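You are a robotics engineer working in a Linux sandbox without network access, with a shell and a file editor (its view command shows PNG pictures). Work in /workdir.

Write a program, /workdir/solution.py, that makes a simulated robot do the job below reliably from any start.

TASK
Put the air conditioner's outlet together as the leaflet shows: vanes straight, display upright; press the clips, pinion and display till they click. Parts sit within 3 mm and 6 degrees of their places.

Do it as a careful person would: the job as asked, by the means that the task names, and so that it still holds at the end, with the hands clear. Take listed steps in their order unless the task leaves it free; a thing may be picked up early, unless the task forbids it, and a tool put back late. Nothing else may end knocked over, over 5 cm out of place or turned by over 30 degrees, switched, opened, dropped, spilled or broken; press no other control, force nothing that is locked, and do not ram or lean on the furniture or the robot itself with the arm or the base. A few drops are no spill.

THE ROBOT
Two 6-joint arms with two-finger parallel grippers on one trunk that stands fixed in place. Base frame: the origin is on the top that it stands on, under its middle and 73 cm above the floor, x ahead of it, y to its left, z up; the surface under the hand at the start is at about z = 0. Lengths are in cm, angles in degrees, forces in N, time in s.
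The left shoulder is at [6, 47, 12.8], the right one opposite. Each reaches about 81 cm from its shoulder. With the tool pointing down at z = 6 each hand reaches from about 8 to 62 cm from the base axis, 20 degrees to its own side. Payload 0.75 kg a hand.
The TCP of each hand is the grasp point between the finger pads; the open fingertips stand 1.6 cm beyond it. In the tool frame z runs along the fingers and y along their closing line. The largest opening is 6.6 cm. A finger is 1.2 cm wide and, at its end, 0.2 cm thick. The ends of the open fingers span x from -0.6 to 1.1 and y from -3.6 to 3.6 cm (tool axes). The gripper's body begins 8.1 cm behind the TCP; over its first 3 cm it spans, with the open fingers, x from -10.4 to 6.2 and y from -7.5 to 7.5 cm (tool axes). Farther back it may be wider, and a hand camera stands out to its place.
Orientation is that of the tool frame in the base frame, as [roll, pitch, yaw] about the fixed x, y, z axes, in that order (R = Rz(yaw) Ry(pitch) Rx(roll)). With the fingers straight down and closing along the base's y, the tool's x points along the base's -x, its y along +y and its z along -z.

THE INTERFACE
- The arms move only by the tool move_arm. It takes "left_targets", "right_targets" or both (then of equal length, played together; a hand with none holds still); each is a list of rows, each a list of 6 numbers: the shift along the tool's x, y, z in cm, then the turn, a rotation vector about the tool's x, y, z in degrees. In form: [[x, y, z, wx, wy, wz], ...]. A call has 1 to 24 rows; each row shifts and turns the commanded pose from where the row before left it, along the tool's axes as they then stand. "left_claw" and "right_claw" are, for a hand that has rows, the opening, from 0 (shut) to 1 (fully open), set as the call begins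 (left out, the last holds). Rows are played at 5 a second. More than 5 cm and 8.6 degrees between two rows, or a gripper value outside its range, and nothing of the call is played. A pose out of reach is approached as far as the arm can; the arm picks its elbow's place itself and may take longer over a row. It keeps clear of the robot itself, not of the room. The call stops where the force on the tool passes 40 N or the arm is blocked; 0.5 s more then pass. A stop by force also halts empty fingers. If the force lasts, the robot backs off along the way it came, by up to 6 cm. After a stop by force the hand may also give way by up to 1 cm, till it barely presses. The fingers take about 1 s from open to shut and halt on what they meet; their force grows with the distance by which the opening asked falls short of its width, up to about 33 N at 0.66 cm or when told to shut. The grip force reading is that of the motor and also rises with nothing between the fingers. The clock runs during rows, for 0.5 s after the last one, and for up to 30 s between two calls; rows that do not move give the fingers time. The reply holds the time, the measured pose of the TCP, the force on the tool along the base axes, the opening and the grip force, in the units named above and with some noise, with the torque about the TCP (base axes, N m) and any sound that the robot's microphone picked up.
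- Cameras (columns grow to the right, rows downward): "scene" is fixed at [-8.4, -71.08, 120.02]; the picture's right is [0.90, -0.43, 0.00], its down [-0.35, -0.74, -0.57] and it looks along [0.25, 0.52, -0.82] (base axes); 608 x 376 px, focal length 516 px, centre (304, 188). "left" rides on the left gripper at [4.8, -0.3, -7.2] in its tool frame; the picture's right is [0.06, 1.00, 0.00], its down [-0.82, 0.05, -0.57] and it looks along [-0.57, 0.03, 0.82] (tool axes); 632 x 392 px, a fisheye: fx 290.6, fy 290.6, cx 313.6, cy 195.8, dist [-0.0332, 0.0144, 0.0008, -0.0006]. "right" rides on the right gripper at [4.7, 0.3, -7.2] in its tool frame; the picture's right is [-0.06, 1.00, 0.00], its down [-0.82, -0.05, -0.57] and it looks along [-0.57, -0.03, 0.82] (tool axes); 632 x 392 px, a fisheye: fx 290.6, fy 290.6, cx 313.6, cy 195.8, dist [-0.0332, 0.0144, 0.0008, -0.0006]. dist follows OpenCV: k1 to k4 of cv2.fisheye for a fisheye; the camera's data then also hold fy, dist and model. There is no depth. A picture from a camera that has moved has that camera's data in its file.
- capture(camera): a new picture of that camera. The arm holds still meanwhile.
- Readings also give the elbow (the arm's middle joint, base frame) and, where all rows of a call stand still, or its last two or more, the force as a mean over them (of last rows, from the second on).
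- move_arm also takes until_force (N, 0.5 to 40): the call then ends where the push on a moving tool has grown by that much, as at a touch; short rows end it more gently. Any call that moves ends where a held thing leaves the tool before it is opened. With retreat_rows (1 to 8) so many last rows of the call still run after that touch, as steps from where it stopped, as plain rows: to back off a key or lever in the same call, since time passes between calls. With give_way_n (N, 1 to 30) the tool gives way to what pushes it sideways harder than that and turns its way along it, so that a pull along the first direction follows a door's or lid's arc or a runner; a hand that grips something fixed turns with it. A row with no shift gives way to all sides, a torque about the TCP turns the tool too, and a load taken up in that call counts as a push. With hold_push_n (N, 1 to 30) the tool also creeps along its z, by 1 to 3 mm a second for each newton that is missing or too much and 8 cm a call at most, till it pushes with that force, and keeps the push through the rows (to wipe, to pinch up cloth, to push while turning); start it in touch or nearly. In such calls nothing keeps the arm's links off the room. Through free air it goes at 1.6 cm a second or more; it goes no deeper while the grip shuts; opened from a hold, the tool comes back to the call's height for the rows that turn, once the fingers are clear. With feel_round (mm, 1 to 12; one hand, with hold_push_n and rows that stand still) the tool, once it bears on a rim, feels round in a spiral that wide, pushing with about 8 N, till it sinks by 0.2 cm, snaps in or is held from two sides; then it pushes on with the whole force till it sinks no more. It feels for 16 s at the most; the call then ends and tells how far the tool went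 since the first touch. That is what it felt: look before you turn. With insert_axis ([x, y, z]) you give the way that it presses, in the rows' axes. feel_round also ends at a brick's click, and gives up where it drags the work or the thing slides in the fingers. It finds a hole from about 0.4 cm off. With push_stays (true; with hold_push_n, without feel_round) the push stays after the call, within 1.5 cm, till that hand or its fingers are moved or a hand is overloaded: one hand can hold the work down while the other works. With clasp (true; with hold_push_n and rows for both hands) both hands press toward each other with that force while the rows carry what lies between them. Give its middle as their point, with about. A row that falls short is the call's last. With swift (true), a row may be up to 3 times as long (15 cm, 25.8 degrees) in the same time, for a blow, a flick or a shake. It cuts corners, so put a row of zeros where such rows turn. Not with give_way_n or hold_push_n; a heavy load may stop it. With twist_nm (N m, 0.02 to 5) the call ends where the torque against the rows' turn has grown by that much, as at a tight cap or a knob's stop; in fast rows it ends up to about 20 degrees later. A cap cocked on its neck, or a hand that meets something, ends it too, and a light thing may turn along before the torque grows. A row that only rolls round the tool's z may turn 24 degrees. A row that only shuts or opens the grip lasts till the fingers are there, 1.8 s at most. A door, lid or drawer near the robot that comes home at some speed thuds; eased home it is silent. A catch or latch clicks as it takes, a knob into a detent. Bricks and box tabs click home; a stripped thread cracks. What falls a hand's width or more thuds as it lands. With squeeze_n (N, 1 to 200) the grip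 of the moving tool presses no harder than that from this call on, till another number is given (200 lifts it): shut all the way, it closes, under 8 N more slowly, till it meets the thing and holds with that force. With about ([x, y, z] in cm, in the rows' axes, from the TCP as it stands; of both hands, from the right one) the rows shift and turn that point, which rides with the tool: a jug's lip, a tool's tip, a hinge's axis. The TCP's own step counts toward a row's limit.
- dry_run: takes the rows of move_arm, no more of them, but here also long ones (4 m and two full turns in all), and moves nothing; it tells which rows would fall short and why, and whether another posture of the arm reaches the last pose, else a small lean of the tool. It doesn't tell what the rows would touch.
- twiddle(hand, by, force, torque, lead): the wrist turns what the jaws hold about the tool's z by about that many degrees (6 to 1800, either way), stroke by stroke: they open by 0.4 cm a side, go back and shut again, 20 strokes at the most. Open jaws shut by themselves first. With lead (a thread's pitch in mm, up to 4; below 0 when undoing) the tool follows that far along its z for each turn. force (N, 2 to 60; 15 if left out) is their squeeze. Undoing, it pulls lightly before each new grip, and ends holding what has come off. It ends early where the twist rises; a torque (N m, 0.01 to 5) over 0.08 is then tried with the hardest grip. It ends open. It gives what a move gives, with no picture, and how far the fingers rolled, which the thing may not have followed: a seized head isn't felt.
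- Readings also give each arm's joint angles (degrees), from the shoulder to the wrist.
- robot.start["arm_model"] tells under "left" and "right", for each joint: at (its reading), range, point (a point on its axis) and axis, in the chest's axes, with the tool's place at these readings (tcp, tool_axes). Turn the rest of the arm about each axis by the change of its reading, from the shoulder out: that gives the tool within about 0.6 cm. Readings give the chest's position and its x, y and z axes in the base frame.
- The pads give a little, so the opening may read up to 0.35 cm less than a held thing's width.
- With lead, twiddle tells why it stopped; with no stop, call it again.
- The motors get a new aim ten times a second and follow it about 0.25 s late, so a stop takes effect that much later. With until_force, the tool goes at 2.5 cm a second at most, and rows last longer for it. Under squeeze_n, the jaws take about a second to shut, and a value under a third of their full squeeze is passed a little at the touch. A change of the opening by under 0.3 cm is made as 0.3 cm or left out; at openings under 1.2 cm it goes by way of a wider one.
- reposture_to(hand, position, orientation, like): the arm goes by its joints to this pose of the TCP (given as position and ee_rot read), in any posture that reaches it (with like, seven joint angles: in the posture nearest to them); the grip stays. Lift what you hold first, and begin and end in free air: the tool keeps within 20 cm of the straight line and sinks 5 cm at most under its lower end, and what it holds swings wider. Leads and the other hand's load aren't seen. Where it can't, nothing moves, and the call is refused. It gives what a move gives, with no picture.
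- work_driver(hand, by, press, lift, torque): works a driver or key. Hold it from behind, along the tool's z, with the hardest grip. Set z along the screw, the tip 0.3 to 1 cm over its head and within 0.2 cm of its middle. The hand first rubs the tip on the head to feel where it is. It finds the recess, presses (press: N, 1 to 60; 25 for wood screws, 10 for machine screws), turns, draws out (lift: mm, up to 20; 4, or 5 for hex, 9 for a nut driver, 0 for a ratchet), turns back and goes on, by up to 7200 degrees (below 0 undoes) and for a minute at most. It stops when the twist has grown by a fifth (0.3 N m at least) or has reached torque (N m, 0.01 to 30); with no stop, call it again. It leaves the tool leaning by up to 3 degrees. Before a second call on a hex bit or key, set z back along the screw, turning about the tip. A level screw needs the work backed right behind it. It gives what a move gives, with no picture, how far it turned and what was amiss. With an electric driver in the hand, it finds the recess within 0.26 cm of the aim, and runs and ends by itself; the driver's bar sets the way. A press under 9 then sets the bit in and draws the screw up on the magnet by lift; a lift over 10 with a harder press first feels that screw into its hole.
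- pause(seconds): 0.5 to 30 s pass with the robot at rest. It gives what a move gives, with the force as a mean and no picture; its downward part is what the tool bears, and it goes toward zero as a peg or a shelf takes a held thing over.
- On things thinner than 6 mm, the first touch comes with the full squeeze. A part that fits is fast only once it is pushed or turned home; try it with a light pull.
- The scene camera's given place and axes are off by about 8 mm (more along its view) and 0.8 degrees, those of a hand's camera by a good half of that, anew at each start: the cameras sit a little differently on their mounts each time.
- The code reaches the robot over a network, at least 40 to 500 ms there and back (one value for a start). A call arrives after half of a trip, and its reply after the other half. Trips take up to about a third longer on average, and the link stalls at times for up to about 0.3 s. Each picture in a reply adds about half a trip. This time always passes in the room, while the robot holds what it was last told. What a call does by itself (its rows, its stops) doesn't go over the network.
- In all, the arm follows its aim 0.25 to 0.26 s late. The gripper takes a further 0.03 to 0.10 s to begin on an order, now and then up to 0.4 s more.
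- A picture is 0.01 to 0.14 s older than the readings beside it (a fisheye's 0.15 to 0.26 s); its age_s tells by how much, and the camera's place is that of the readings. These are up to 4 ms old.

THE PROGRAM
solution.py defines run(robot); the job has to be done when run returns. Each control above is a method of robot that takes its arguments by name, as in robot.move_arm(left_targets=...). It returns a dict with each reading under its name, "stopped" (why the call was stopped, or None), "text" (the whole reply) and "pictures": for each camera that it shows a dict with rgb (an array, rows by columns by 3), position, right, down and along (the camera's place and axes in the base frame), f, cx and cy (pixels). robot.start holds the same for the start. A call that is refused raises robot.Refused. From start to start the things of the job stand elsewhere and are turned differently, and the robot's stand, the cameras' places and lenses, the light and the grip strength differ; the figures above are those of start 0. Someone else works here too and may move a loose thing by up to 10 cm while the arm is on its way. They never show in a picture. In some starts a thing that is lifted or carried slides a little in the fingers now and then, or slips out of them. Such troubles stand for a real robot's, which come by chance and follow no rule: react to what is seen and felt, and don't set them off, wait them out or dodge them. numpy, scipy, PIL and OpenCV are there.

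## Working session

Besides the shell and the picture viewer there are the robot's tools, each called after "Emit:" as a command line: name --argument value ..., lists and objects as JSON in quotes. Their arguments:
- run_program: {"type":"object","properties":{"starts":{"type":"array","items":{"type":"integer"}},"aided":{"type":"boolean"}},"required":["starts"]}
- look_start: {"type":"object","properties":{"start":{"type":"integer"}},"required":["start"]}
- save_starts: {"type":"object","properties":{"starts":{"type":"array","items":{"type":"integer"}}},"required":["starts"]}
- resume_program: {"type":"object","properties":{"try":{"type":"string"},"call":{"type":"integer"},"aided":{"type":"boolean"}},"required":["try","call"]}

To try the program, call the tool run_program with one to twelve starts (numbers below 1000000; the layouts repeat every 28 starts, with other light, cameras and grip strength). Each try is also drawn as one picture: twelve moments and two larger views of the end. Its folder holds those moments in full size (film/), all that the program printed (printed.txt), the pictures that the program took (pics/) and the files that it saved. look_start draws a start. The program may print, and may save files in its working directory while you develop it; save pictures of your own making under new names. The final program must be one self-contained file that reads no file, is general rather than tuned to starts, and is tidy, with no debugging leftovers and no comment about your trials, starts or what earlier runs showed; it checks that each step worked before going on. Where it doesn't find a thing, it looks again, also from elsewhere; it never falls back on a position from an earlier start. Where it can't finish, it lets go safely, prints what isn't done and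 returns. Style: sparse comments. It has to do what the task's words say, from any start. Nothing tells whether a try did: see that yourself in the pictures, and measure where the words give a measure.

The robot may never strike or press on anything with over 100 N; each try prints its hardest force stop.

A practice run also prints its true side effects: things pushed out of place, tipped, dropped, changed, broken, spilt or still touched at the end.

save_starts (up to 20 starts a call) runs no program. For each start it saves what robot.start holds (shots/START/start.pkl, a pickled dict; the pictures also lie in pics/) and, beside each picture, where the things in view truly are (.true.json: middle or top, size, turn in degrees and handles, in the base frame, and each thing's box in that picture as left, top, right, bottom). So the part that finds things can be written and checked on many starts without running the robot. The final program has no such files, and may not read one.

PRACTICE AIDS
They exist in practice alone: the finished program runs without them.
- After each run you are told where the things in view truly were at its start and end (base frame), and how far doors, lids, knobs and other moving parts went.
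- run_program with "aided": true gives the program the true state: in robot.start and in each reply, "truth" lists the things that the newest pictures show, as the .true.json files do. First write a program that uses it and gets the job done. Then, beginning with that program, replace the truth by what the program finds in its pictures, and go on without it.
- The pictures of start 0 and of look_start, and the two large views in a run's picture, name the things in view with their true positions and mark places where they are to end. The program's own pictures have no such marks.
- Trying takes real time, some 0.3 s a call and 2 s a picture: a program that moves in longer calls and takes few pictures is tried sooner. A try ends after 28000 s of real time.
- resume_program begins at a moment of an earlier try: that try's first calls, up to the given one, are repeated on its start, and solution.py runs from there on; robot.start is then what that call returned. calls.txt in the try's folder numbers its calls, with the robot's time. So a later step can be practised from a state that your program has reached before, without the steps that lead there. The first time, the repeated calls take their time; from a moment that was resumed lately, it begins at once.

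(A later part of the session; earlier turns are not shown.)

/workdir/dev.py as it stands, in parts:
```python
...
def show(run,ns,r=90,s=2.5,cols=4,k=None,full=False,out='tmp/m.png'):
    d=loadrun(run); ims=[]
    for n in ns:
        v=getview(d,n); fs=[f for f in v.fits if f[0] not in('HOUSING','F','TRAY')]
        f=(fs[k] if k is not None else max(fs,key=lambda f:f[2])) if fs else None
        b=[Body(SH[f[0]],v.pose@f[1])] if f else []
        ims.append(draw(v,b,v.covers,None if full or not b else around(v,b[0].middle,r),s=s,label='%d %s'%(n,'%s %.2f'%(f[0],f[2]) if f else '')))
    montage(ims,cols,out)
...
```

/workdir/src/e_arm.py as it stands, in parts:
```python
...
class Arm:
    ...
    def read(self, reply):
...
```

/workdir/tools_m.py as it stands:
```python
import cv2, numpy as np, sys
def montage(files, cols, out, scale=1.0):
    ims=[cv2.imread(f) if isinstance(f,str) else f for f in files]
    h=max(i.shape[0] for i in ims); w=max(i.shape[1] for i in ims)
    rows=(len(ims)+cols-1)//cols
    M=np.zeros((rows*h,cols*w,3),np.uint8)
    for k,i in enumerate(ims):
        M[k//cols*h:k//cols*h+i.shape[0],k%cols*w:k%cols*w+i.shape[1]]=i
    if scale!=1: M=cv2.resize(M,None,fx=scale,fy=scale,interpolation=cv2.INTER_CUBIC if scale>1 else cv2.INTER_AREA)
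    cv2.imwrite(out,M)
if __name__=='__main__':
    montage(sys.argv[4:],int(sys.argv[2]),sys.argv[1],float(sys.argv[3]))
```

Emit:
run_program --starts '[118,128,131,132,133,134,136,137,139,140]'

```text
start 118: the program ran to its end; ended at 3765 s after 2185 calls; force stops 0; side effects: none; picture: runs/034_start118/film.png
truly, at the start (base frame, cm): air vane middle [29.6, 39.9, 3.5], turned -112.0 degrees; air vane middle [28.0, 36.0, 3.5], turned -112.0 degrees; air vane middle [26.5, 32.1, 3.5], turned -112.0 degrees; air vane middle [24.9, 28.2, 3.5], turned -112.0 degrees; air vane middle [37.8, 36.6, 3.5], turned -112.0 degrees; air vane middle [36.2, 32.7, 3.5], turned -112.0 degrees; air vane middle [34.6, 28.8, 3.5], turned -112.0 degrees; air vane middle [33.0, 24.9, 3.5], turned -112.0 degrees; link bar middle [10.0, -28.2, 1.2], turned -21.0 degrees; link bar middle [34.8, -45.0, 1.2], turned -11.0 degrees; louvre flap middle [37.8, 1.8, 1.6], turned -100.0 degrees; swing motor middle [29.0, -29.2, 1.5], turned -162.0 degrees; bearing clip middle [54.1, -24.8, 0.6], turned 63.0 degrees; bearing clip middle [35.5, -30.8, 0.6], turned -20.0 degrees; drive pinion middle [41.3, -27.6, 0.9], turned -109.0 degrees; display module middle [36.0, -20.8, 1.1], turned -120.0 degrees
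truly, at the end (base frame, cm): air vane middle [24.4, 1.5, 3.5], turned -40.0 degrees; air vane middle [24.4, -5.6, 3.5], turned -37.0 degrees; air vane middle [24.8, 5.0, 3.5], turned -89.0 degrees; air vane middle [24.8, 15.5, 3.5], turned -90.0 degrees; air vane middle [24.4, -2.1, 3.5], turned -43.0 degrees; air vane middle [24.4, -9.0, 3.5], turned -38.0 degrees; air vane middle [24.8, 8.5, 3.5], turned -90.0 degrees; air vane middle [24.8, 12.0, 3.5], turned -90.0 degrees; link bar middle [26.6, 10.3, 5.2], turned 89.0 degrees; link bar middle [25.6, -2.5, 5.2], turned 89.0 degrees; louvre flap middle [17.6, 2.7, 3.2], turned -90.0 degrees; swing motor middle [24.4, -15.4, 2.3], turned -90.0 degrees; bearing clip middle [19.0, -12.4, 3.6], turned 90.0 degrees; bearing clip middle [19.0, 17.8, 3.6], turned -90.0 degrees; drive pinion middle [24.8, -15.4, 3.7], turned -83.0 degrees; display module middle [21.5, -8.2, 2.4], turned 175.0 degrees
DROP vane [37.1 37.5  7.8] t1051
the vane has slipped out
the right arm would meet the robot
DROP pinion [ 25.4 -15.    6.4] t2074
the pinion has slipped out
DROP display [22.1 -5.4  9.7] t2191
the display has slipped out
the fingers missed the display
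the fingers could not get round the display
the fingers could not get round the display
the fingers could not get round the display
the fingers could not get round the display
the fingers could not get round the display
the fingers could not get round the display
the fingers could not get round the display
Stopped: the display could not be put in
Not done: display
MB 338 cpu 1028 calls 1826 pics 285 clock 3765

start 128: the program ran to its end; ended at 2448 s after 1517 calls; force stops 0; side effects: none; picture: runs/034_start128/film.png
truly, at the start (base frame, cm): air vane middle [16.7, 36.5, 3.5], turned -89.0 degrees; air vane middle [16.8, 32.3, 3.5], turned -89.0 degrees; air vane middle [16.9, 28.1, 3.5], turned -89.0 degrees; air vane middle [17.0, 23.9, 3.5], turned -89.0 degrees; air vane middle [25.5, 36.6, 3.5], turned -89.0 degrees; air vane middle [25.6, 32.4, 3.5], turned -89.0 degrees; air vane middle [25.7, 28.2, 3.5], turned -89.0 degrees; air vane middle [25.8, 24.0, 3.5], turned -89.0 degrees; link bar middle [26.8, -5.3, 2.0], turned -124.0 degrees; link bar middle [32.5, -35.7, 2.3], turned -30.0 degrees; louvre flap middle [40.3, -10.6, 1.6], turned -91.0 degrees; swing motor middle [42.5, -43.0, 1.5], turned 149.0 degrees; bearing clip middle [18.4, -43.6, 0.6], turned 114.0 degrees; bearing clip middle [21.3, -28.5, 0.6], turned 52.0 degrees; drive pinion middle [15.9, -20.8, 0.9], turned -144.0 degrees; display module middle [34.4, -47.9, 1.1], turned -159.0 degrees
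truly, at the end (base frame, cm): air vane middle [29.8, -4.5, 3.5], turned -89.0 degrees; air vane middle [29.8, -11.5, 3.5], turned -90.0 degrees; air vane middle [29.8, 0.0, 3.5], turned -88.0 degrees; air vane middle [29.8, 7.0, 3.5], turned -89.0 degrees; air vane middle [29.8, -8.0, 3.5], turned -89.0 degrees; air vane middle [29.8, -15.0, 3.5], turned -90.0 degrees; air vane middle [29.8, 3.5, 3.5], turned -89.0 degrees; air vane middle [29.8, 10.5, 3.5], turned -89.0 degrees; link bar middle [31.7, -9.6, 5.2], turned -90.0 degrees; link bar middle [31.7, 5.3, 5.2], turned 90.0 degrees; louvre flap middle [40.3, -10.6, 1.6], turned -91.0 degrees; swing motor middle [42.5, -43.0, 1.5], turned 149.0 degrees; bearing clip middle [18.4, -43.6, 0.6], turned 114.0 degrees; bearing clip middle [21.3, -28.5, 0.6], turned 52.0 degrees; drive pinion middle [15.9, -20.8, 0.9], turned -144.0 degrees; display module middle [34.4, -47.9, 1.1], turned -159.0 degrees
DROP vane [28.1  8.6  9.2] t619
the vane has slipped out
the left arm would meet the robot
the left arm would meet the robot
Stopped: a link bar could not be moved out of the way
Not done: right link bar, flap, left clip, right clip, motor, pinion, display
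MB 224 cpu 432 calls 1302 pics 189 clock 2448

start 131: the program ran to its end; ended at 3279 s after 1814 calls; force stops 0; side effects: none; picture: runs/034_start131/film.png
truly, at the start (base frame, cm): air vane middle [31.5, 41.0, 3.5], turned -103.0 degrees; air vane middle [30.6, 36.9, 3.5], turned -103.0 degrees; air vane middle [29.6, 32.8, 3.5], turned -103.0 degrees; air vane middle [28.6, 28.7, 3.5], turned -103.0 degrees; air vane middle [40.1, 38.9, 3.5], turned -103.0 degrees; air vane middle [39.1, 34.9, 3.5], turned -103.0 degrees; air vane middle [38.2, 30.8, 3.5], turned -103.0 degrees; air vane middle [37.2, 26.7, 3.5], turned -103.0 degrees; link bar middle [37.8, -46.1, 1.2], turned -43.0 degrees; link bar middle [14.5, -8.1, 1.2], turned -76.0 degrees; louvre flap middle [44.2, 0.3, 1.6], turned -93.0 degrees; swing motor middle [23.9, -25.9, 1.5], turned -95.0 degrees; bearing clip middle [44.0, -21.1, 0.6], turned 30.0 degrees; bearing clip middle [36.6, -35.3, 0.6], turned 83.0 degrees; drive pinion middle [36.3, -23.5, 0.9], turned -54.0 degrees; display module middle [58.3, -28.2, 1.1], turned -41.0 degrees
truly, at the end (base frame, cm): air vane middle [29.8, -4.5, 3.5], turned -90.0 degrees; air vane middle [29.8, -11.5, 3.5], turned -90.0 degrees; air vane middle [29.8, 0.0, 3.5], turned -91.0 degrees; air vane middle [29.8, 10.4, 3.5], turned -91.0 degrees; air vane middle [29.8, -8.0, 3.5], turned -90.0 degrees; air vane middle [29.8, -15.0, 3.5], turned -90.0 degrees; air vane middle [29.8, 3.5, 3.5], turned -91.0 degrees; air vane middle [29.8, 7.0, 3.5], turned -91.0 degrees; link bar middle [31.7, -9.8, 5.2], turned 90.0 degrees; link bar middle [31.6, 5.3, 5.2], turned -90.0 degrees; louvre flap middle [22.7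, -2.3, 3.2], turned -90.0 degrees; swing motor middle [29.4, -20.3, 2.3], turned -89.0 degrees; bearing clip middle [24.0, 12.8, 3.6], turned -90.0 degrees; bearing clip middle [24.0, -17.4, 3.6], turned 90.0 degrees; drive pinion middle [29.8, -20.3, 3.7], turned 2.0 degrees; display module middle [29.0, 15.8, 2.0], turned -90.0 degrees
DROP link bar [16.1 -6.9  9.5] t1709
the link bar has slipped out
DROP flap [45.9  0.5  8.4] t2224
the flap has slipped out
DROP pinion [ 35.5 -22.8   9.6] t2932
the pinion has slipped out
The outlet is put together.
MB 335 cpu 442 calls 1593 pics 204 clock 3279

start 132: the program ran to its end; ended at 2643 s after 1690 calls; force stops 0; side effects: none; picture: runs/034_start132/film.png
truly, at the start (base frame, cm): air vane middle [28.2, 42.4, 3.5], turned -82.0 degrees; air vane middle [28.8, 38.3, 3.5], turned -82.0 degrees; air vane middle [29.4, 34.1, 3.5], turned -82.0 degrees; air vane middle [30.0, 30.0, 3.5], turned -82.0 degrees; air vane middle [36.9, 43.7, 3.5], turned -82.0 degrees; air vane middle [37.5, 39.5, 3.5], turned -82.0 degrees; air vane middle [38.1, 35.4, 3.5], turned -82.0 degrees; air vane middle [38.7, 31.2, 3.5], turned -82.0 degrees; link bar middle [6.8, -19.0, 1.2], turned -24.0 degrees; link bar middle [14.8, -30.0, 1.9], turned 31.0 degrees; louvre flap middle [42.1, 6.1, 1.6], turned -83.0 degrees; swing motor middle [44.0, -20.9, 1.5], turned -10.0 degrees; bearing clip middle [27.2, -36.0, 0.6], turned -125.0 degrees; bearing clip middle [42.8, -44.3, 0.6], turned 61.0 degrees; drive pinion middle [49.8, -30.4, 0.9], turned -67.0 degrees; display module middle [36.5, -30.6, 1.1], turned 98.0 degrees
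truly, at the end (base frame, cm): air vane middle [29.8, -3.0, 3.5], turned -90.0 degrees; air vane middle [29.8, -10.0, 3.5], turned -89.0 degrees; air vane middle [29.8, 8.5, 3.5], turned -90.0 degrees; air vane middle [29.8, 15.5, 3.5], turned -90.0 degrees; air vane middle [29.8, 0.5, 3.5], turned -90.0 degrees; air vane middle [29.8, -6.5, 3.5], turned -90.0 degrees; air vane middle [29.8, 5.0, 3.5], turned -90.0 degrees; air vane middle [29.8, 12.0, 3.5], turned -90.0 degrees; link bar middle [31.6, -4.8, 5.2], turned -90.0 degrees; link bar middle [31.6, 10.4, 5.2], turned 91.0 degrees; louvre flap middle [22.6, 2.7, 3.2], turned -90.0 degrees; swing motor middle [29.3, -15.4, 2.3], turned -90.0 degrees; bearing clip middle [24.0, 17.8, 3.6], turned -90.0 degrees; bearing clip middle [24.0, -12.4, 3.6], turned 89.0 degrees; drive pinion middle [29.7, -15.4, 3.7], turned -11.0 degrees; display module middle [29.0, 20.8, 1.9], turned -90.0 degrees
DROP link bar [21.6  3.4  9.4] t1421
the link bar has slipped out
DROP flap [37.1  4.7 10. ] t1655
the flap has slipped out
the flap has slipped out
DROP display [ 36.8 -29.1   9.4] t2427
the display has slipped out
The outlet is put together.
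MB 337 cpu 343 calls 1492 pics 185 clock 2642

start 133: the program ran to its end; ended at 3024 s after 2109 calls; force stops 0; side effects: none; picture: runs/034_start133/film.png
truly, at the start (base frame, cm): air vane middle [22.5, 39.4, 3.5], turned -89.0 degrees; air vane middle [22.6, 35.2, 3.5], turned -89.0 degrees; air vane middle [22.6, 31.0, 3.5], turned -89.0 degrees; air vane middle [22.7, 26.8, 3.5], turned -89.0 degrees; air vane middle [31.3, 39.5, 3.5], turned -89.0 degrees; air vane middle [31.4, 35.3, 3.5], turned -89.0 degrees; air vane middle [31.4, 31.1, 3.5], turned -89.0 degrees; air vane middle [31.5, 26.9, 3.5], turned -89.0 degrees; link bar middle [19.8, -32.0, 0.6], turned 57.0 degrees; link bar middle [44.3, -28.9, 1.2], turned 6.0 degrees; louvre flap middle [44.4, -1.5, 1.6], turned -83.0 degrees; swing motor middle [16.6, -18.3, 1.5], turned -158.0 degrees; bearing clip middle [12.7, -27.5, 0.6], turned -108.0 degrees; bearing clip middle [61.5, -29.5, 0.6], turned 55.0 degrees; drive pinion middle [15.3, -9.6, 0.9], turned 103.0 degrees; display module middle [39.4, -44.1, 1.1], turned 164.0 degrees
truly, at the end (base frame, cm): air vane middle [29.8, -4.5, 3.5], turned -90.0 degrees; air vane middle [29.8, -11.5, 3.5], turned -89.0 degrees; air vane middle [29.8, 0.0, 3.5], turned -92.0 degrees; air vane middle [29.8, 7.0, 3.5], turned -90.0 degrees; air vane middle [29.8, -8.0, 3.5], turned -90.0 degrees; air vane middle [29.8, -15.0, 3.5], turned -88.0 degrees; air vane middle [29.8, 3.5, 3.5], turned -90.0 degrees; air vane middle [29.8, 10.5, 3.5], turned -91.0 degrees; link bar middle [31.6, -9.7, 5.2], turned 90.0 degrees; link bar middle [31.7, 5.3, 5.2], turned 90.0 degrees; louvre flap middle [22.6, -2.3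, 3.2], turned -90.0 degrees; swing motor middle [29.4, -20.3, 2.3], turned -90.0 degrees; bearing clip middle [24.0, 12.8, 3.6], turned -90.0 degrees; bearing clip middle [24.0, -17.4, 3.6], turned 90.0 degrees; drive pinion middle [29.8, -20.3, 3.7], turned 75.0 degrees; display module middle [29.0, 15.8, 1.9], turned -90.0 degrees
DROP vane [30.7 20.7  5.3] t442
the vane has slipped out
DROP link bar [31.8  5.1  9.5] t1545
the link bar has slipped out
the link bar has slid in the fingers
DROP flap [24.2 -2.1 14. ] t1898
the flap has slipped out
The outlet is put together.
MB 337 cpu 440 calls 1847 pics 236 clock 3024

start 134: the program ran to its end; ended at 2583 s after 1665 calls; force stops 0; side effects: none; picture: runs/034_start134/film.png
truly, at the start (base frame, cm): air vane middle [30.0, 37.7, 3.5], turned -98.0 degrees; air vane middle [29.4, 33.6, 3.5], turned -98.0 degrees; air vane middle [28.8, 29.4, 3.5], turned -98.0 degrees; air vane middle [28.2, 25.2, 3.5], turned -98.0 degrees; air vane middle [38.7, 36.5, 3.5], turned -98.0 degrees; air vane middle [38.1, 32.3, 3.5], turned -98.0 degrees; air vane middle [37.5, 28.2, 3.5], turned -98.0 degrees; air vane middle [36.9, 24.0, 3.5], turned -98.0 degrees; link bar middle [39.9, -39.9, 1.2], turned 115.0 degrees; link bar middle [37.4, -6.1, 1.2], turned -87.0 degrees; louvre flap middle [43.6, -4.0, 1.6], turned -90.0 degrees; swing motor middle [25.5, -27.5, 1.5], turned 59.0 degrees; bearing clip middle [17.1, -7.1, 0.6], turned 37.0 degrees; bearing clip middle [50.6, -42.8, 0.6], turned 94.0 degrees; drive pinion middle [34.3, -26.9, 0.9], turned 141.0 degrees; display module middle [45.8, -28.1, 1.1], turned 44.0 degrees
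truly, at the end (base frame, cm): air vane middle [29.8, -4.5, 3.5], turned -90.0 degrees; air vane middle [29.8, -11.5, 3.5], turned -88.0 degrees; air vane middle [29.8, 3.5, 3.5], turned -90.0 degrees; air vane middle [29.8, 10.5, 3.5], turned -90.0 degrees; air vane middle [29.8, -8.0, 3.5], turned -89.0 degrees; air vane middle [29.8, -15.0, 3.5], turned -88.0 degrees; air vane middle [29.8, 0.0, 3.5], turned -90.0 degrees; air vane middle [29.8, 7.0, 3.5], turned -90.0 degrees; link bar middle [31.7, -9.8, 5.2], turned -90.0 degrees; link bar middle [31.6, 5.1, 5.2], turned -90.0 degrees; louvre flap middle [22.6, -2.3, 3.2], turned -90.0 degrees; swing motor middle [29.4, -20.3, 2.3], turned -89.0 degrees; bearing clip middle [24.0, 12.8, 3.6], turned -89.0 degrees; bearing clip middle [24.0, -17.4, 3.6], turned 90.0 degrees; drive pinion middle [29.8, -20.3, 3.7], turned -165.0 degrees; display module middle [29.0, 15.8, 1.9], turned -90.0 degrees
DROP link bar [35.9 -3.   9.2] t1444
the link bar has slipped out
DROP flap [45.  -4.   8.2] t1669
the flap has slipped out
DROP pinion [ 41.3 -29.7   5.8] t2309
the pinion has slipped out
The outlet is put together.
MB 338 cpu 360 calls 1470 pics 184 clock 2583

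start 136: the program ran to its end; ended at 3515 s after 1893 calls; force stops 0; side effects: none; picture: runs/034_start136/film.png
truly, at the start (base frame, cm): air vane middle [24.3, 35.5, 3.5], turned -105.0 degrees; air vane middle [23.2, 31.5, 3.5], turned -105.0 degrees; air vane middle [22.1, 27.4, 3.5], turned -105.0 degrees; air vane middle [21.1, 23.3, 3.5], turned -105.0 degrees; air vane middle [32.8, 33.3, 3.5], turned -105.0 degrees; air vane middle [31.7, 29.2, 3.5], turned -105.0 degrees; air vane middle [30.6, 25.1, 3.5], turned -105.0 degrees; air vane middle [29.6, 21.1, 3.5], turned -105.0 degrees; link bar middle [35.4, -14.6, 1.7], turned -93.0 degrees; link bar middle [14.8, -27.0, 1.2], turned 58.0 degrees; louvre flap middle [42.1, -7.4, 1.6], turned -89.0 degrees; swing motor middle [40.8, -29.0, 1.5], turned -60.0 degrees; bearing clip middle [12.7, -15.6, 0.6], turned 74.0 degrees; bearing clip middle [24.5, -26.3, 0.6], turned -67.0 degrees; drive pinion middle [52.3, -33.2, 0.9], turned 163.0 degrees; display module middle [46.3, -41.9, 1.1], turned 0.0 degrees
truly, at the end (base frame, cm): air vane middle [29.8, -4.5, 3.5], turned -89.0 degrees; air vane middle [29.8, -11.5, 3.5], turned -89.0 degrees; air vane middle [29.8, 0.0, 3.5], turned -90.0 degrees; air vane middle [29.8, 7.0, 3.5], turned -89.0 degrees; air vane middle [29.8, -8.0, 3.5], turned -90.0 degrees; air vane middle [29.8, -15.0, 3.5], turned -89.0 degrees; air vane middle [29.8, 3.5, 3.5], turned -90.0 degrees; air vane middle [29.8, 10.5, 3.5], turned -90.0 degrees; link bar middle [31.6, 5.2, 5.2], turned -90.0 degrees; link bar middle [31.7, -9.7, 5.2], turned 90.0 degrees; louvre flap middle [22.6, -2.2, 3.2], turned -90.0 degrees; swing motor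 middle [29.4, -20.3, 2.3], turned -90.0 degrees; bearing clip middle [24.0, 12.8, 3.6], turned 90.0 degrees; bearing clip middle [24.0, -17.4, 3.6], turned 90.0 degrees; drive pinion middle [29.8, -20.3, 3.7], turned -145.0 degrees; display module middle [29.0, 15.8, 1.9], turned -90.0 degrees
DROP vane [29.2 14.4  5.9] t559
the vane has slipped out
the vane has slid in the fingers
the fingers missed the vane
DROP link bar [ 14.8 -27.2   4. ] t2306
the link bar has slipped out
DROP clip [11.2 -8.5  6.7] t2658
the clip has slipped out
The outlet is put together.
MB 337 cpu 524 calls 1669 pics 205 clock 3515

start 137: the program ran to its end; ended at 3422 s after 2018 calls; force stops 0; side effects: none; picture: runs/034_start137/film.png
truly, at the start (base frame, cm): air vane middle [24.0, 37.2, 3.5], turned -120.0 degrees; air vane middle [21.9, 33.6, 3.5], turned -120.0 degrees; air vane middle [19.7, 30.0, 3.5], turned -120.0 degrees; air vane middle [17.6, 26.3, 3.5], turned -120.0 degrees; air vane middle [31.6, 32.8, 3.5], turned -120.0 degrees; air vane middle [29.5, 29.2, 3.5], turned -120.0 degrees; air vane middle [27.3, 25.5, 3.5], turned -120.0 degrees; air vane middle [25.2, 21.9, 3.5], turned -120.0 degrees; link bar middle [15.9, -5.4, 1.2], turned 46.0 degrees; link bar middle [28.0, -51.0, 1.2], turned -51.0 degrees; louvre flap middle [42.5, -4.0, 1.6], turned -83.0 degrees; swing motor middle [17.3, -15.6, 1.5], turned -164.0 degrees; bearing clip middle [26.7, -44.0, 0.6], turned 164.0 degrees; bearing clip middle [38.5, -37.1, 0.6], turned -141.0 degrees; drive pinion middle [12.1, -20.1, 0.9], turned -45.0 degrees; display module middle [65.1, -27.7, 1.1], turned -53.0 degrees
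truly, at the end (base frame, cm): air vane middle [29.8, -4.5, 3.5], turned -90.0 degrees; air vane middle [29.8, -8.0, 3.5], turned -90.0 degrees; air vane middle [29.8, -15.0, 3.5], turned -90.0 degrees; air vane middle [29.8, 3.5, 3.5], turned -89.0 degrees; air vane middle [29.8, -11.5, 3.5], turned -90.0 degrees; air vane middle [29.8, 0.0, 3.5], turned -90.0 degrees; air vane middle [29.8, 7.0, 3.5], turned -89.0 degrees; air vane middle [29.8, 10.5, 3.5], turned -90.0 degrees; link bar middle [31.6, 5.3, 5.2], turned 90.0 degrees; link bar middle [31.7, -9.8, 5.2], turned 90.0 degrees; louvre flap middle [22.7, -2.3, 3.2], turned -90.0 degrees; swing motor middle [29.4, -20.3, 2.3], turned -87.0 degrees; bearing clip middle [24.0, -17.4, 3.6], turned 90.0 degrees; bearing clip middle [24.0, 12.8, 3.6], turned -90.0 degrees; drive pinion middle [29.8, -20.3, 3.7], turned -44.0 degrees; display module middle [29.0, 15.8, 1.9], turned -90.0 degrees
DROP vane [28.8 27.6  9.5] t789
the vane has slipped out
DROP clip [ 33.  -38.3   5.5] t2470
the clip has slipped out
DROP motor [ 19.7 -16.1   9.4] t2839
the motor has slipped out
The outlet is put together.
MB 339 cpu 553 calls 1779 pics 220 clock 3422

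start 139: the program ran to its end; ended at 1856 s after 1190 calls; force stops 0; side effects: none; picture: runs/034_start139/film.png
truly, at the start (base frame, cm): air vane middle [14.5, 33.7, 3.5], turned -55.0 degrees; air vane middle [16.9, 30.3, 3.5], turned -55.0 degrees; air vane middle [19.3, 26.8, 3.5], turned -55.0 degrees; air vane middle [21.8, 23.4, 3.5], turned -55.0 degrees; air vane middle [21.7, 38.7, 3.5], turned -55.0 degrees; air vane middle [24.1, 35.3, 3.5], turned -55.0 degrees; air vane middle [26.5, 31.9, 3.5], turned -55.0 degrees; air vane middle [29.0, 28.4, 3.5], turned -55.0 degrees; link bar middle [40.6, -24.1, 1.2], turned 20.0 degrees; link bar middle [18.3, -22.4, 0.6], turned -80.0 degrees; louvre flap middle [41.4, -2.3, 1.6], turned -90.0 degrees; swing motor middle [35.7, -37.9, 1.5], turned -65.0 degrees; bearing clip middle [35.3, 5.7, 0.6], turned 117.0 degrees; bearing clip middle [54.5, -27.0, 0.6], turned -99.0 degrees; drive pinion middle [30.3, -44.3, 0.9], turned -155.0 degrees; display module middle [45.8, -43.8, 1.1], turned 77.0 degrees
truly, at the end (base frame, cm): air vane middle [29.8, -8.1, 3.5], turned -90.0 degrees; air vane middle [29.8, -15.0, 3.5], turned -90.0 degrees; air vane middle [29.8, 3.5, 3.5], turned -90.0 degrees; air vane middle [29.8, 10.5, 3.5], turned -90.0 degrees; air vane middle [29.8, -4.5, 3.5], turned -90.0 degrees; air vane middle [29.8, -11.5, 3.5], turned -90.0 degrees; air vane middle [29.8, 0.0, 3.5], turned -89.0 degrees; air vane middle [29.8, 7.0, 3.5], turned -90.0 degrees; link bar middle [31.6, 5.2, 5.2], turned 90.0 degrees; link bar middle [17.0, -17.1, 0.6], turned -79.0 degrees; louvre flap middle [41.4, -2.3, 1.6], turned -90.0 degrees; swing motor middle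 [35.7, -37.9, 1.5], turned -65.0 degrees; bearing clip middle [35.3, 5.7, 0.6], turned 117.0 degrees; bearing clip middle [54.5, -27.0, 0.6], turned -99.0 degrees; drive pinion middle [30.3, -44.3, 0.9], turned -155.0 degrees; display module middle [45.8, -43.8, 1.1], turned 77.0 degrees
Stopped: the right link bar could not be put in
Not done: right link bar, flap, left clip, right clip, motor, pinion, display
MB 216 cpu 358 calls 1036 pics 155 clock 1856

start 140: the program ran to its end; ended at 3452 s after 1881 calls; force stops 0; side effects: none; picture: runs/034_start140/film.png
truly, at the start (base frame, cm): air vane middle [22.9, 42.9, 3.5], turned -76.0 degrees; air vane middle [23.9, 38.8, 3.5], turned -76.0 degrees; air vane middle [24.9, 34.7, 3.5], turned -76.0 degrees; air vane middle [26.0, 30.6, 3.5], turned -76.0 degrees; air vane middle [31.4, 45.0, 3.5], turned -76.0 degrees; air vane middle [32.4, 40.9, 3.5], turned -76.0 degrees; air vane middle [33.5, 36.9, 3.5], turned -76.0 degrees; air vane middle [34.5, 32.8, 3.5], turned -76.0 degrees; link bar middle [14.5, -24.4, 1.2], turned -15.0 degrees; link bar middle [38.8, -30.8, 1.2], turned -8.0 degrees; louvre flap middle [41.8, 5.3, 1.6], turned -98.0 degrees; swing motor middle [8.5, -12.9, 1.5], turned 8.0 degrees; bearing clip middle [38.3, -26.1, 0.6], turned -58.0 degrees; bearing clip middle [13.1, 4.2, 0.6], turned 68.0 degrees; drive pinion middle [55.0, -31.3, 0.9], turned -172.0 degrees; display module middle [32.3, -41.0, 1.1], turned 98.0 degrees
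truly, at the end (base frame, cm): air vane middle [29.8, -3.0, 3.5], turned -90.0 degrees; air vane middle [29.8, -10.0, 3.5], turned -89.0 degrees; air vane middle [29.8, 8.6, 3.5], turned -88.0 degrees; air vane middle [29.8, 15.6, 3.5], turned -88.0 degrees; air vane middle [29.8, 0.5, 3.5], turned -90.0 degrees; air vane middle [29.8, -6.5, 3.5], turned -90.0 degrees; air vane middle [29.8, 5.1, 3.5], turned -88.0 degrees; air vane middle [29.8, 12.1, 3.5], turned -88.0 degrees; link bar middle [31.6, 10.2, 5.2], turned -90.0 degrees; link bar middle [31.7, -4.8, 5.2], turned 90.0 degrees; louvre flap middle [22.6, 2.7, 3.2], turned -90.0 degrees; bearing clip middle [24.0, -12.4, 3.6], turned 90.0 degrees; bearing clip middle [24.0, 17.8, 3.6], turned -90.0 degrees; drive pinion middle [55.0, -31.3, 0.9], turned -172.0 degrees; display module middle [32.3, -41.0, 1.1], turned 98.0 degrees; vane peg board middle [28.2, 37.8, 1.0], turned -76.0 degrees
DROP link bar [13.2 12.   3.8] t1675
the link bar has slipped out
stopped in row 5 (right hand): the held thing left the tool; the commanded pose is now the measured one
the right arm has no free way
the right arm has no free way
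the right arm has no free way
the right arm has no free way
the right arm has no free way
the right arm has no free way
the right arm has no free way
the right arm has no free way
the right arm has no free way
the right arm has no free way
the right arm has no free way
the right arm has no free way
the right arm has no free way
the right arm has no free way
the right arm has no free way
the right arm has no free way
the right arm has no free way
the right arm has no free way
the right arm has no free way
Stopped: the motor could not be put in
Not done: motor, pinion, display
MB 338 cpu 750 calls 1525 pics 214 clock 3452
```

```bash
cd /workdir && echo == 139; grep "^##\|PLAN\|> seek" runs/034_start139/log.txt | tail -32 | cut -c1-135 | head -14; echo == 128; grep "^##\|PLAN\|> seek\|ERROR.*bar" runs/034_start128/log.txt | tail -32 | cut -c1-135 | head -22; echo == 140; L=runs/034_start140/log.txt; n=$(grep -n "PLAN motor" $L | head -1| cut -d: -f1); tail -n +$n $L | grep -v "  cmd\|steer\|> rise\|check" | cut -c1-150 | head -28
```

```text
== 139
PLAN vane 3 t528 c309 left from [20.4 27.1  3.6] lean (0, 0) w 0.24 -> [29.7  3.7  0.8] lean (0, 0) slop 0 up 0 SEAT
PLAN vane 4 t604 c366 left from [27.6 32.1  3.6] lean (0, 0) w 0.24 -> [29.7  0.2  0.8] lean (0, 0) slop 0 up 0 SEAT
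PLAN vane 8 t691 c426 left from [17.9 30.7  3.6] lean (-5, 0) w 0.24 -> [29.7 -4.3  0.8] lean (-5, 0) slop 0 up 0 peg
PLAN vane 8 t820 c515 right from [30.9 -4.3  3.7] lean (0, 0) w 0.24 -> [ 29.7 -14.8   0.8] lean (0, 0) slop 0 up 0 SEAT
PLAN vane 7 t907 c579 left from [25.1 35.7  3.6] lean (5, 0) w 0.24 -> [29.7 -4.3  0.8] lean (5, 0) slop 0 up 0 peg
PLAN vane 7 t1002 c640 right from [30.9 -4.3  3.6] lean (0, 0) w 0.24 -> [ 29.7 -11.3   0.8] lean (0, 0) slop 0 up 0 SEAT
PLAN vane 6 t1083 c702 left from [15.5 34.2  3.6] lean (-25, 0) w 0.24 -> [29.7 -7.8  0.8] lean (-25, 0) slop 0 up 0 SEAT
PLAN vane 5 t1193 c769 left from [22.6 39.2  3.5] lean (5, 0) w 0.24 -> [29.7 -4.3  0.8] lean (5, 0) slop 0 up 0 SEAT
PLAN left link bar t1287 c830 right from [ 41.7 -23.9   1.4] lean (10, 0) w 0.90 -> [32.7  5.5  4. ] lean (10, 0) slop 0 up 0 SEAT
PLAN right link bar t1357 c878 right from [ 19.4 -22.3   1.4] lean (-34, 2) w 1.28 -> [ 37.8 -28.7   0. ] lean (55, 0) slop 15 up 0 
PLAN right link bar t1376 c883 right from [ 17.7 -16.5   2. ] lean (53, 10) w 1.28 -> [ 37.6 -28.5   0. ] lean (-35, 0) slop 5 up 0 
PLAN right link bar t1402 c891 right from [ 18.1 -17.3   2.2] lean (48, 8) w 1.28 -> [ 37.7 -28.6   0. ] lean (-35, 0) slop 10 up 0 
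PLAN right link bar t1426 c899 right from [ 18.1 -17.4   2.3] lean (47, 8) w 1.28 -> [ 37.7 -28.6   0. ] lean (-35, 0) slop 10 up 0 
PLAN right link bar t1448 c907 right from [ 18.1 -17.4   2.4] lean (48, 8) w 1.28 -> [ 37.7 -28.6   0. ] lean (-35, 0) slop 10 up 0 
== 128
PLAN vane 4 t811 c446 left from [17.4 28.2  3.6] lean (0, 0) w 0.24 -> [29.1  0.1  0.8] lean (0, 0) slop 0 up 0 SEAT
PLAN vane 8 t905 c505 left from [26.1 32.5  3.6] lean (0, 0) w 0.24 -> [29.1 -4.4  0.8] lean (0, 0) slop 0 up 0 peg
PLAN vane 8 t1019 c575 right from [30.2 -4.5  3.7] lean (0, 0) w 0.24 -> [ 29.1 -14.9   0.8] lean (0, 0) slop 0 up 0 SEAT
PLAN vane 7 t1118 c638 left from [17.3 32.5  3.6] lean (0, 0) w 0.24 -> [29.1 -4.4  0.8] lean (0, 0) slop 0 up 0 peg
PLAN vane 7 t1222 c701 right from [30.3 -4.4  3.6] lean (0, 0) w 0.24 -> [ 29.1 -11.4   0.8] lean (0, 0) slop 0 up 0 SEAT
PLAN vane 6 t1324 c767 left from [26.1 36.8  3.6] lean (0, 0) w 0.24 -> [29.1 -4.4  0.8] lean (0, 0) slop 0 up 0 peg
PLAN vane 6 t1432 c835 right from [30.2 -4.4  3.5] lean (0, 0) w 0.24 -> [29.1 -7.9  0.8] lean (0, 0) slop 0 up 0 SEAT
PLAN vane 5 t1526 c896 left from [17.2 36.8  3.6] lean (0, 0) w 0.24 -> [29.1 -4.4  0.8] lean (0, 0) slop 0 up 0 SEAT
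## the left arm would meet the robot
PLAN vane 5 t1551 c901 left from [17.2 36.8  3.6] lean (0, 0) w 0.24 -> [29.1 -4.4  0.8] lean (0, 0) slop 0 up 0 SEAT
## the left arm would meet the robot
PLAN vane 5 t1578 c907 left from [17.2 36.7  3.7] lean (-20, 0) w 0.24 -> [24.8 28.4  0.9] lean (-20, 0) slop 0 up 0 peg
PLAN vane 5 t1678 c966 left from [26.  28.4  3.6] lean (0, 0) w 0.24 -> [29.1 -4.4  0.8] lean (0, 0) slop 0 up 0 SEAT
PLAN left link bar t1786 c1035 right from [ 33.  -35.5   2.3] lean (1, 8) w 0.90 -> [32.1  5.3  4. ] lean (10, 0) slop 0 up 0 SEAT
ERROR left link bar [ 0.12  0.04  0.05  0.58 -0.95  0.1 ]
ERROR left link bar [ 0.15  0.05  0.1  -0.36 -0.6   0.03]
PLAN right link bar t1873 c1086 right from [12.  -0.1  1.3] lean (0, 1) w 0.90 -> [32.1 -9.7  4. ] lean (0, 0) slop 0 up 0 SEAT
ERROR right link bar [ 0.08  0.25 -0.    0.89 -0.2   0.1 ]
NO PLAN left link bar [32.14 -9.44  5.18]
NO PLAN left link bar [32.14 -9.48  5.25]
NO PLAN left link bar [32.14 -9.49  5.22]
   > seek
== 140
PLAN motor t2503 c1327 right from [  7.8 -13.2   1.5] lean (-1, 0) w 2.80 -> [ 29.1 -15.5   0.8] lean (0, 0) slop 0 up 0 SEAT
[164 r c1330]
     fingers 4.60 -> 4.56 f 0 moved [-0.2 -0.5 -0.5]
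     fingers 0.00 -> 2.64 f 33 moved [ 0.1 -0.3 -0.8]
[165 r c1348]
     grip 0.76 of 0.76 [ 0.02 -0.01  0.04 -0.08 -1.3   0.13] w 2.64
   > insert
   REPLY right stopped in row 5 (right hand): the held thing left the tool; the commanded pose is now the measured one ['stopped in row 5 (right hand)
## stopped in row 5 (right hand): the held thing left the tool; the commanded pose is now the measured one
   > take_stock
     fingers 6.60 -> 6.60 f 0 moved [-0. -0. -0.]
   > seek
[166 r c1353 H 0.77 d[-0.1  -0.11  0.32]]
   > inspect
[167 r c1356 H 0.75 d[-0.16 -0.6  -0.44]]
[168 r c1359 H 0.65 d[-0.09 -0.09  0.12]]
[169 l c1363 H 0.90 d[ 0.13 -0.43  0.27]]
[170 l c1366 H 0.75 d[ 0.1   0.44 -0.27]]
[171 r c1370 H 0.78 d[0.36 0.08 0.15]]
   > inspect
[172 l c1374 H 0.90 d[ 0.03 -0.13  0.2 ]]
[173 r c1378 H 0.82 d[-0.02 -0.29 -0.5 ]]
[174 r c1381 H 0.74 d[-0.01 -0.19 -0.17]]
[175 l c1385 H 0.65 d[-0.2   0.23 -0.19]]
[176 l c1388 H 0.82 d[ 0.22 -0.32  0.36]]
[177 r c1392]
[178 l c1396 H 0.85 d[ 0.07 -0.06  0.25]]
[179 r c1400]
```

```bash
cd /workdir && export OMP_NUM_THREADS=1 OPENBLAS_NUM_THREADS=1 && L=runs/034_start139/log.txt; n=$(grep -n "PLAN right link bar t1357" $L | cut -d: -f1); tail -n +$n $L | cut -c1-125 | grep -v "check BAR 0.[0-2]\|fingers" | head -34; N=$(tail -n +$n $L | grep -o "^\[[0-9]*" | tr -d '[' | head -6 | tr '\n' ','); python3 -c "
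exec(open('dev.py').read())
show('034_start139',[$N],s=1,cols=3,full=True)"
```

```text
PLAN right link bar t1357 c878 right from [ 19.4 -22.3   1.4] lean (-34, 2) w 1.28 -> [ 37.8 -28.7   0. ] lean (55, 0) slop 1
[116 r c883 H 0.78 d[-0.98  1.02  0.32]]
     check BAR 0.65 sup 0.85 shown 0.59 [-0.06 -0.15  0.25  1.09 -3.78  0.81] [ 17.73 -16.53   2.01]
PLAN right link bar t1376 c883 right from [ 17.7 -16.5   2. ] lean (53, 10) w 1.28 -> [ 37.6 -28.5   0. ] lean (-35, 0) slop 
[117 r c887 H 0.57 d[-0.12  0.19  0.18]]
   > inspect
[118 r c891 H 0.78 d[-0.07 -0.24  0.36]]
     check BAR 0.78 sup 0.85 shown 0.92 [ 0.34 -0.77  0.14  1.31  0.86  0.77] [ 18.06 -17.3    2.18]
PLAN right link bar t1402 c891 right from [ 18.1 -17.3   2.2] lean (48, 8) w 1.28 -> [ 37.7 -28.6   0. ] lean (-35, 0) slop 1
[119 r c895 H 0.73 d[-0.03 -0.08  0.05]]
   > inspect
[120 r c899 H 0.77 d[0.24 0.35 0.27]]
     check BAR 0.80 sup 0.88 shown 0.98 [ 0.01 -0.11  0.16  0.21  0.27 -0.09] [ 18.07 -17.41   2.34]
PLAN right link bar t1426 c899 right from [ 18.1 -17.4   2.3] lean (47, 8) w 1.28 -> [ 37.7 -28.6   0. ] lean (-35, 0) slop 1
[121 r c903 H 0.62 d[ 0.32 -0.34 -0.4 ]]
   > inspect
[122 r c907 H 0.78 d[-0.16 -0.06  0.14]]
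     check BAR 0.78 sup 0.86 shown 0.98 [-0.   -0.02  0.09 -0.26 -0.33 -0.01] [ 18.07 -17.44   2.43]
PLAN right link bar t1448 c907 right from [ 18.1 -17.4   2.4] lean (48, 8) w 1.28 -> [ 37.7 -28.6   0. ] lean (-35, 0) slop 1
[123 r c911 H 0.69 d[ 0.1  -0.16  0.  ]]
   > inspect
[124 r c915 H 0.77 d[0.12 0.22 0.18]]
     check BAR 0.79 sup 0.88 shown 0.98 [ 0.01 -0.04  0.11 -0.33  0.23 -0.03] [ 18.08 -17.48   2.54]
PLAN right link bar t1471 c915 right from [ 18.1 -17.5   2.5] lean (47, 9) w 1.28 -> [ 37.7 -28.6   0. ] lean (-35, 0) slop 1
[125 r c919 H 0.67 d[ 0.12 -0.14 -0.23]]
   > inspect
[126 r c923 H 0.76 d[0.05 0.32 0.15]]
     check BAR 0.78 sup 0.88 shown 0.98 [ 0.01 -0.04  0.14 -0.33 -0.19 -0.04] [ 18.09 -17.52   2.68]
PLAN right link bar t1495 c923 right from [ 18.1 -17.5   2.7] lean (47, 9) w 1.28 -> [ 37.7 -28.6   0. ] lean (-35, 0) slop 1
[127 r c927 H 0.68 d[ 0.08 -0.04 -0.15]]
   > inspect
[128 r c931 H 0.75 d[0.28 0.18 0.16]]
     check BAR 0.78 sup 0.89 shown 0.98 [-0.02 -0.01  0.12 -0.32 -0.21  0.03] [ 18.07 -17.54   2.8 ]
PLAN right link bar t1519 c931 right from [ 18.1 -17.5   2.8] lean (48, 9) w 1.28 -> [ 37.7 -28.6   0. ] lean (-35, 0) slop 1
```

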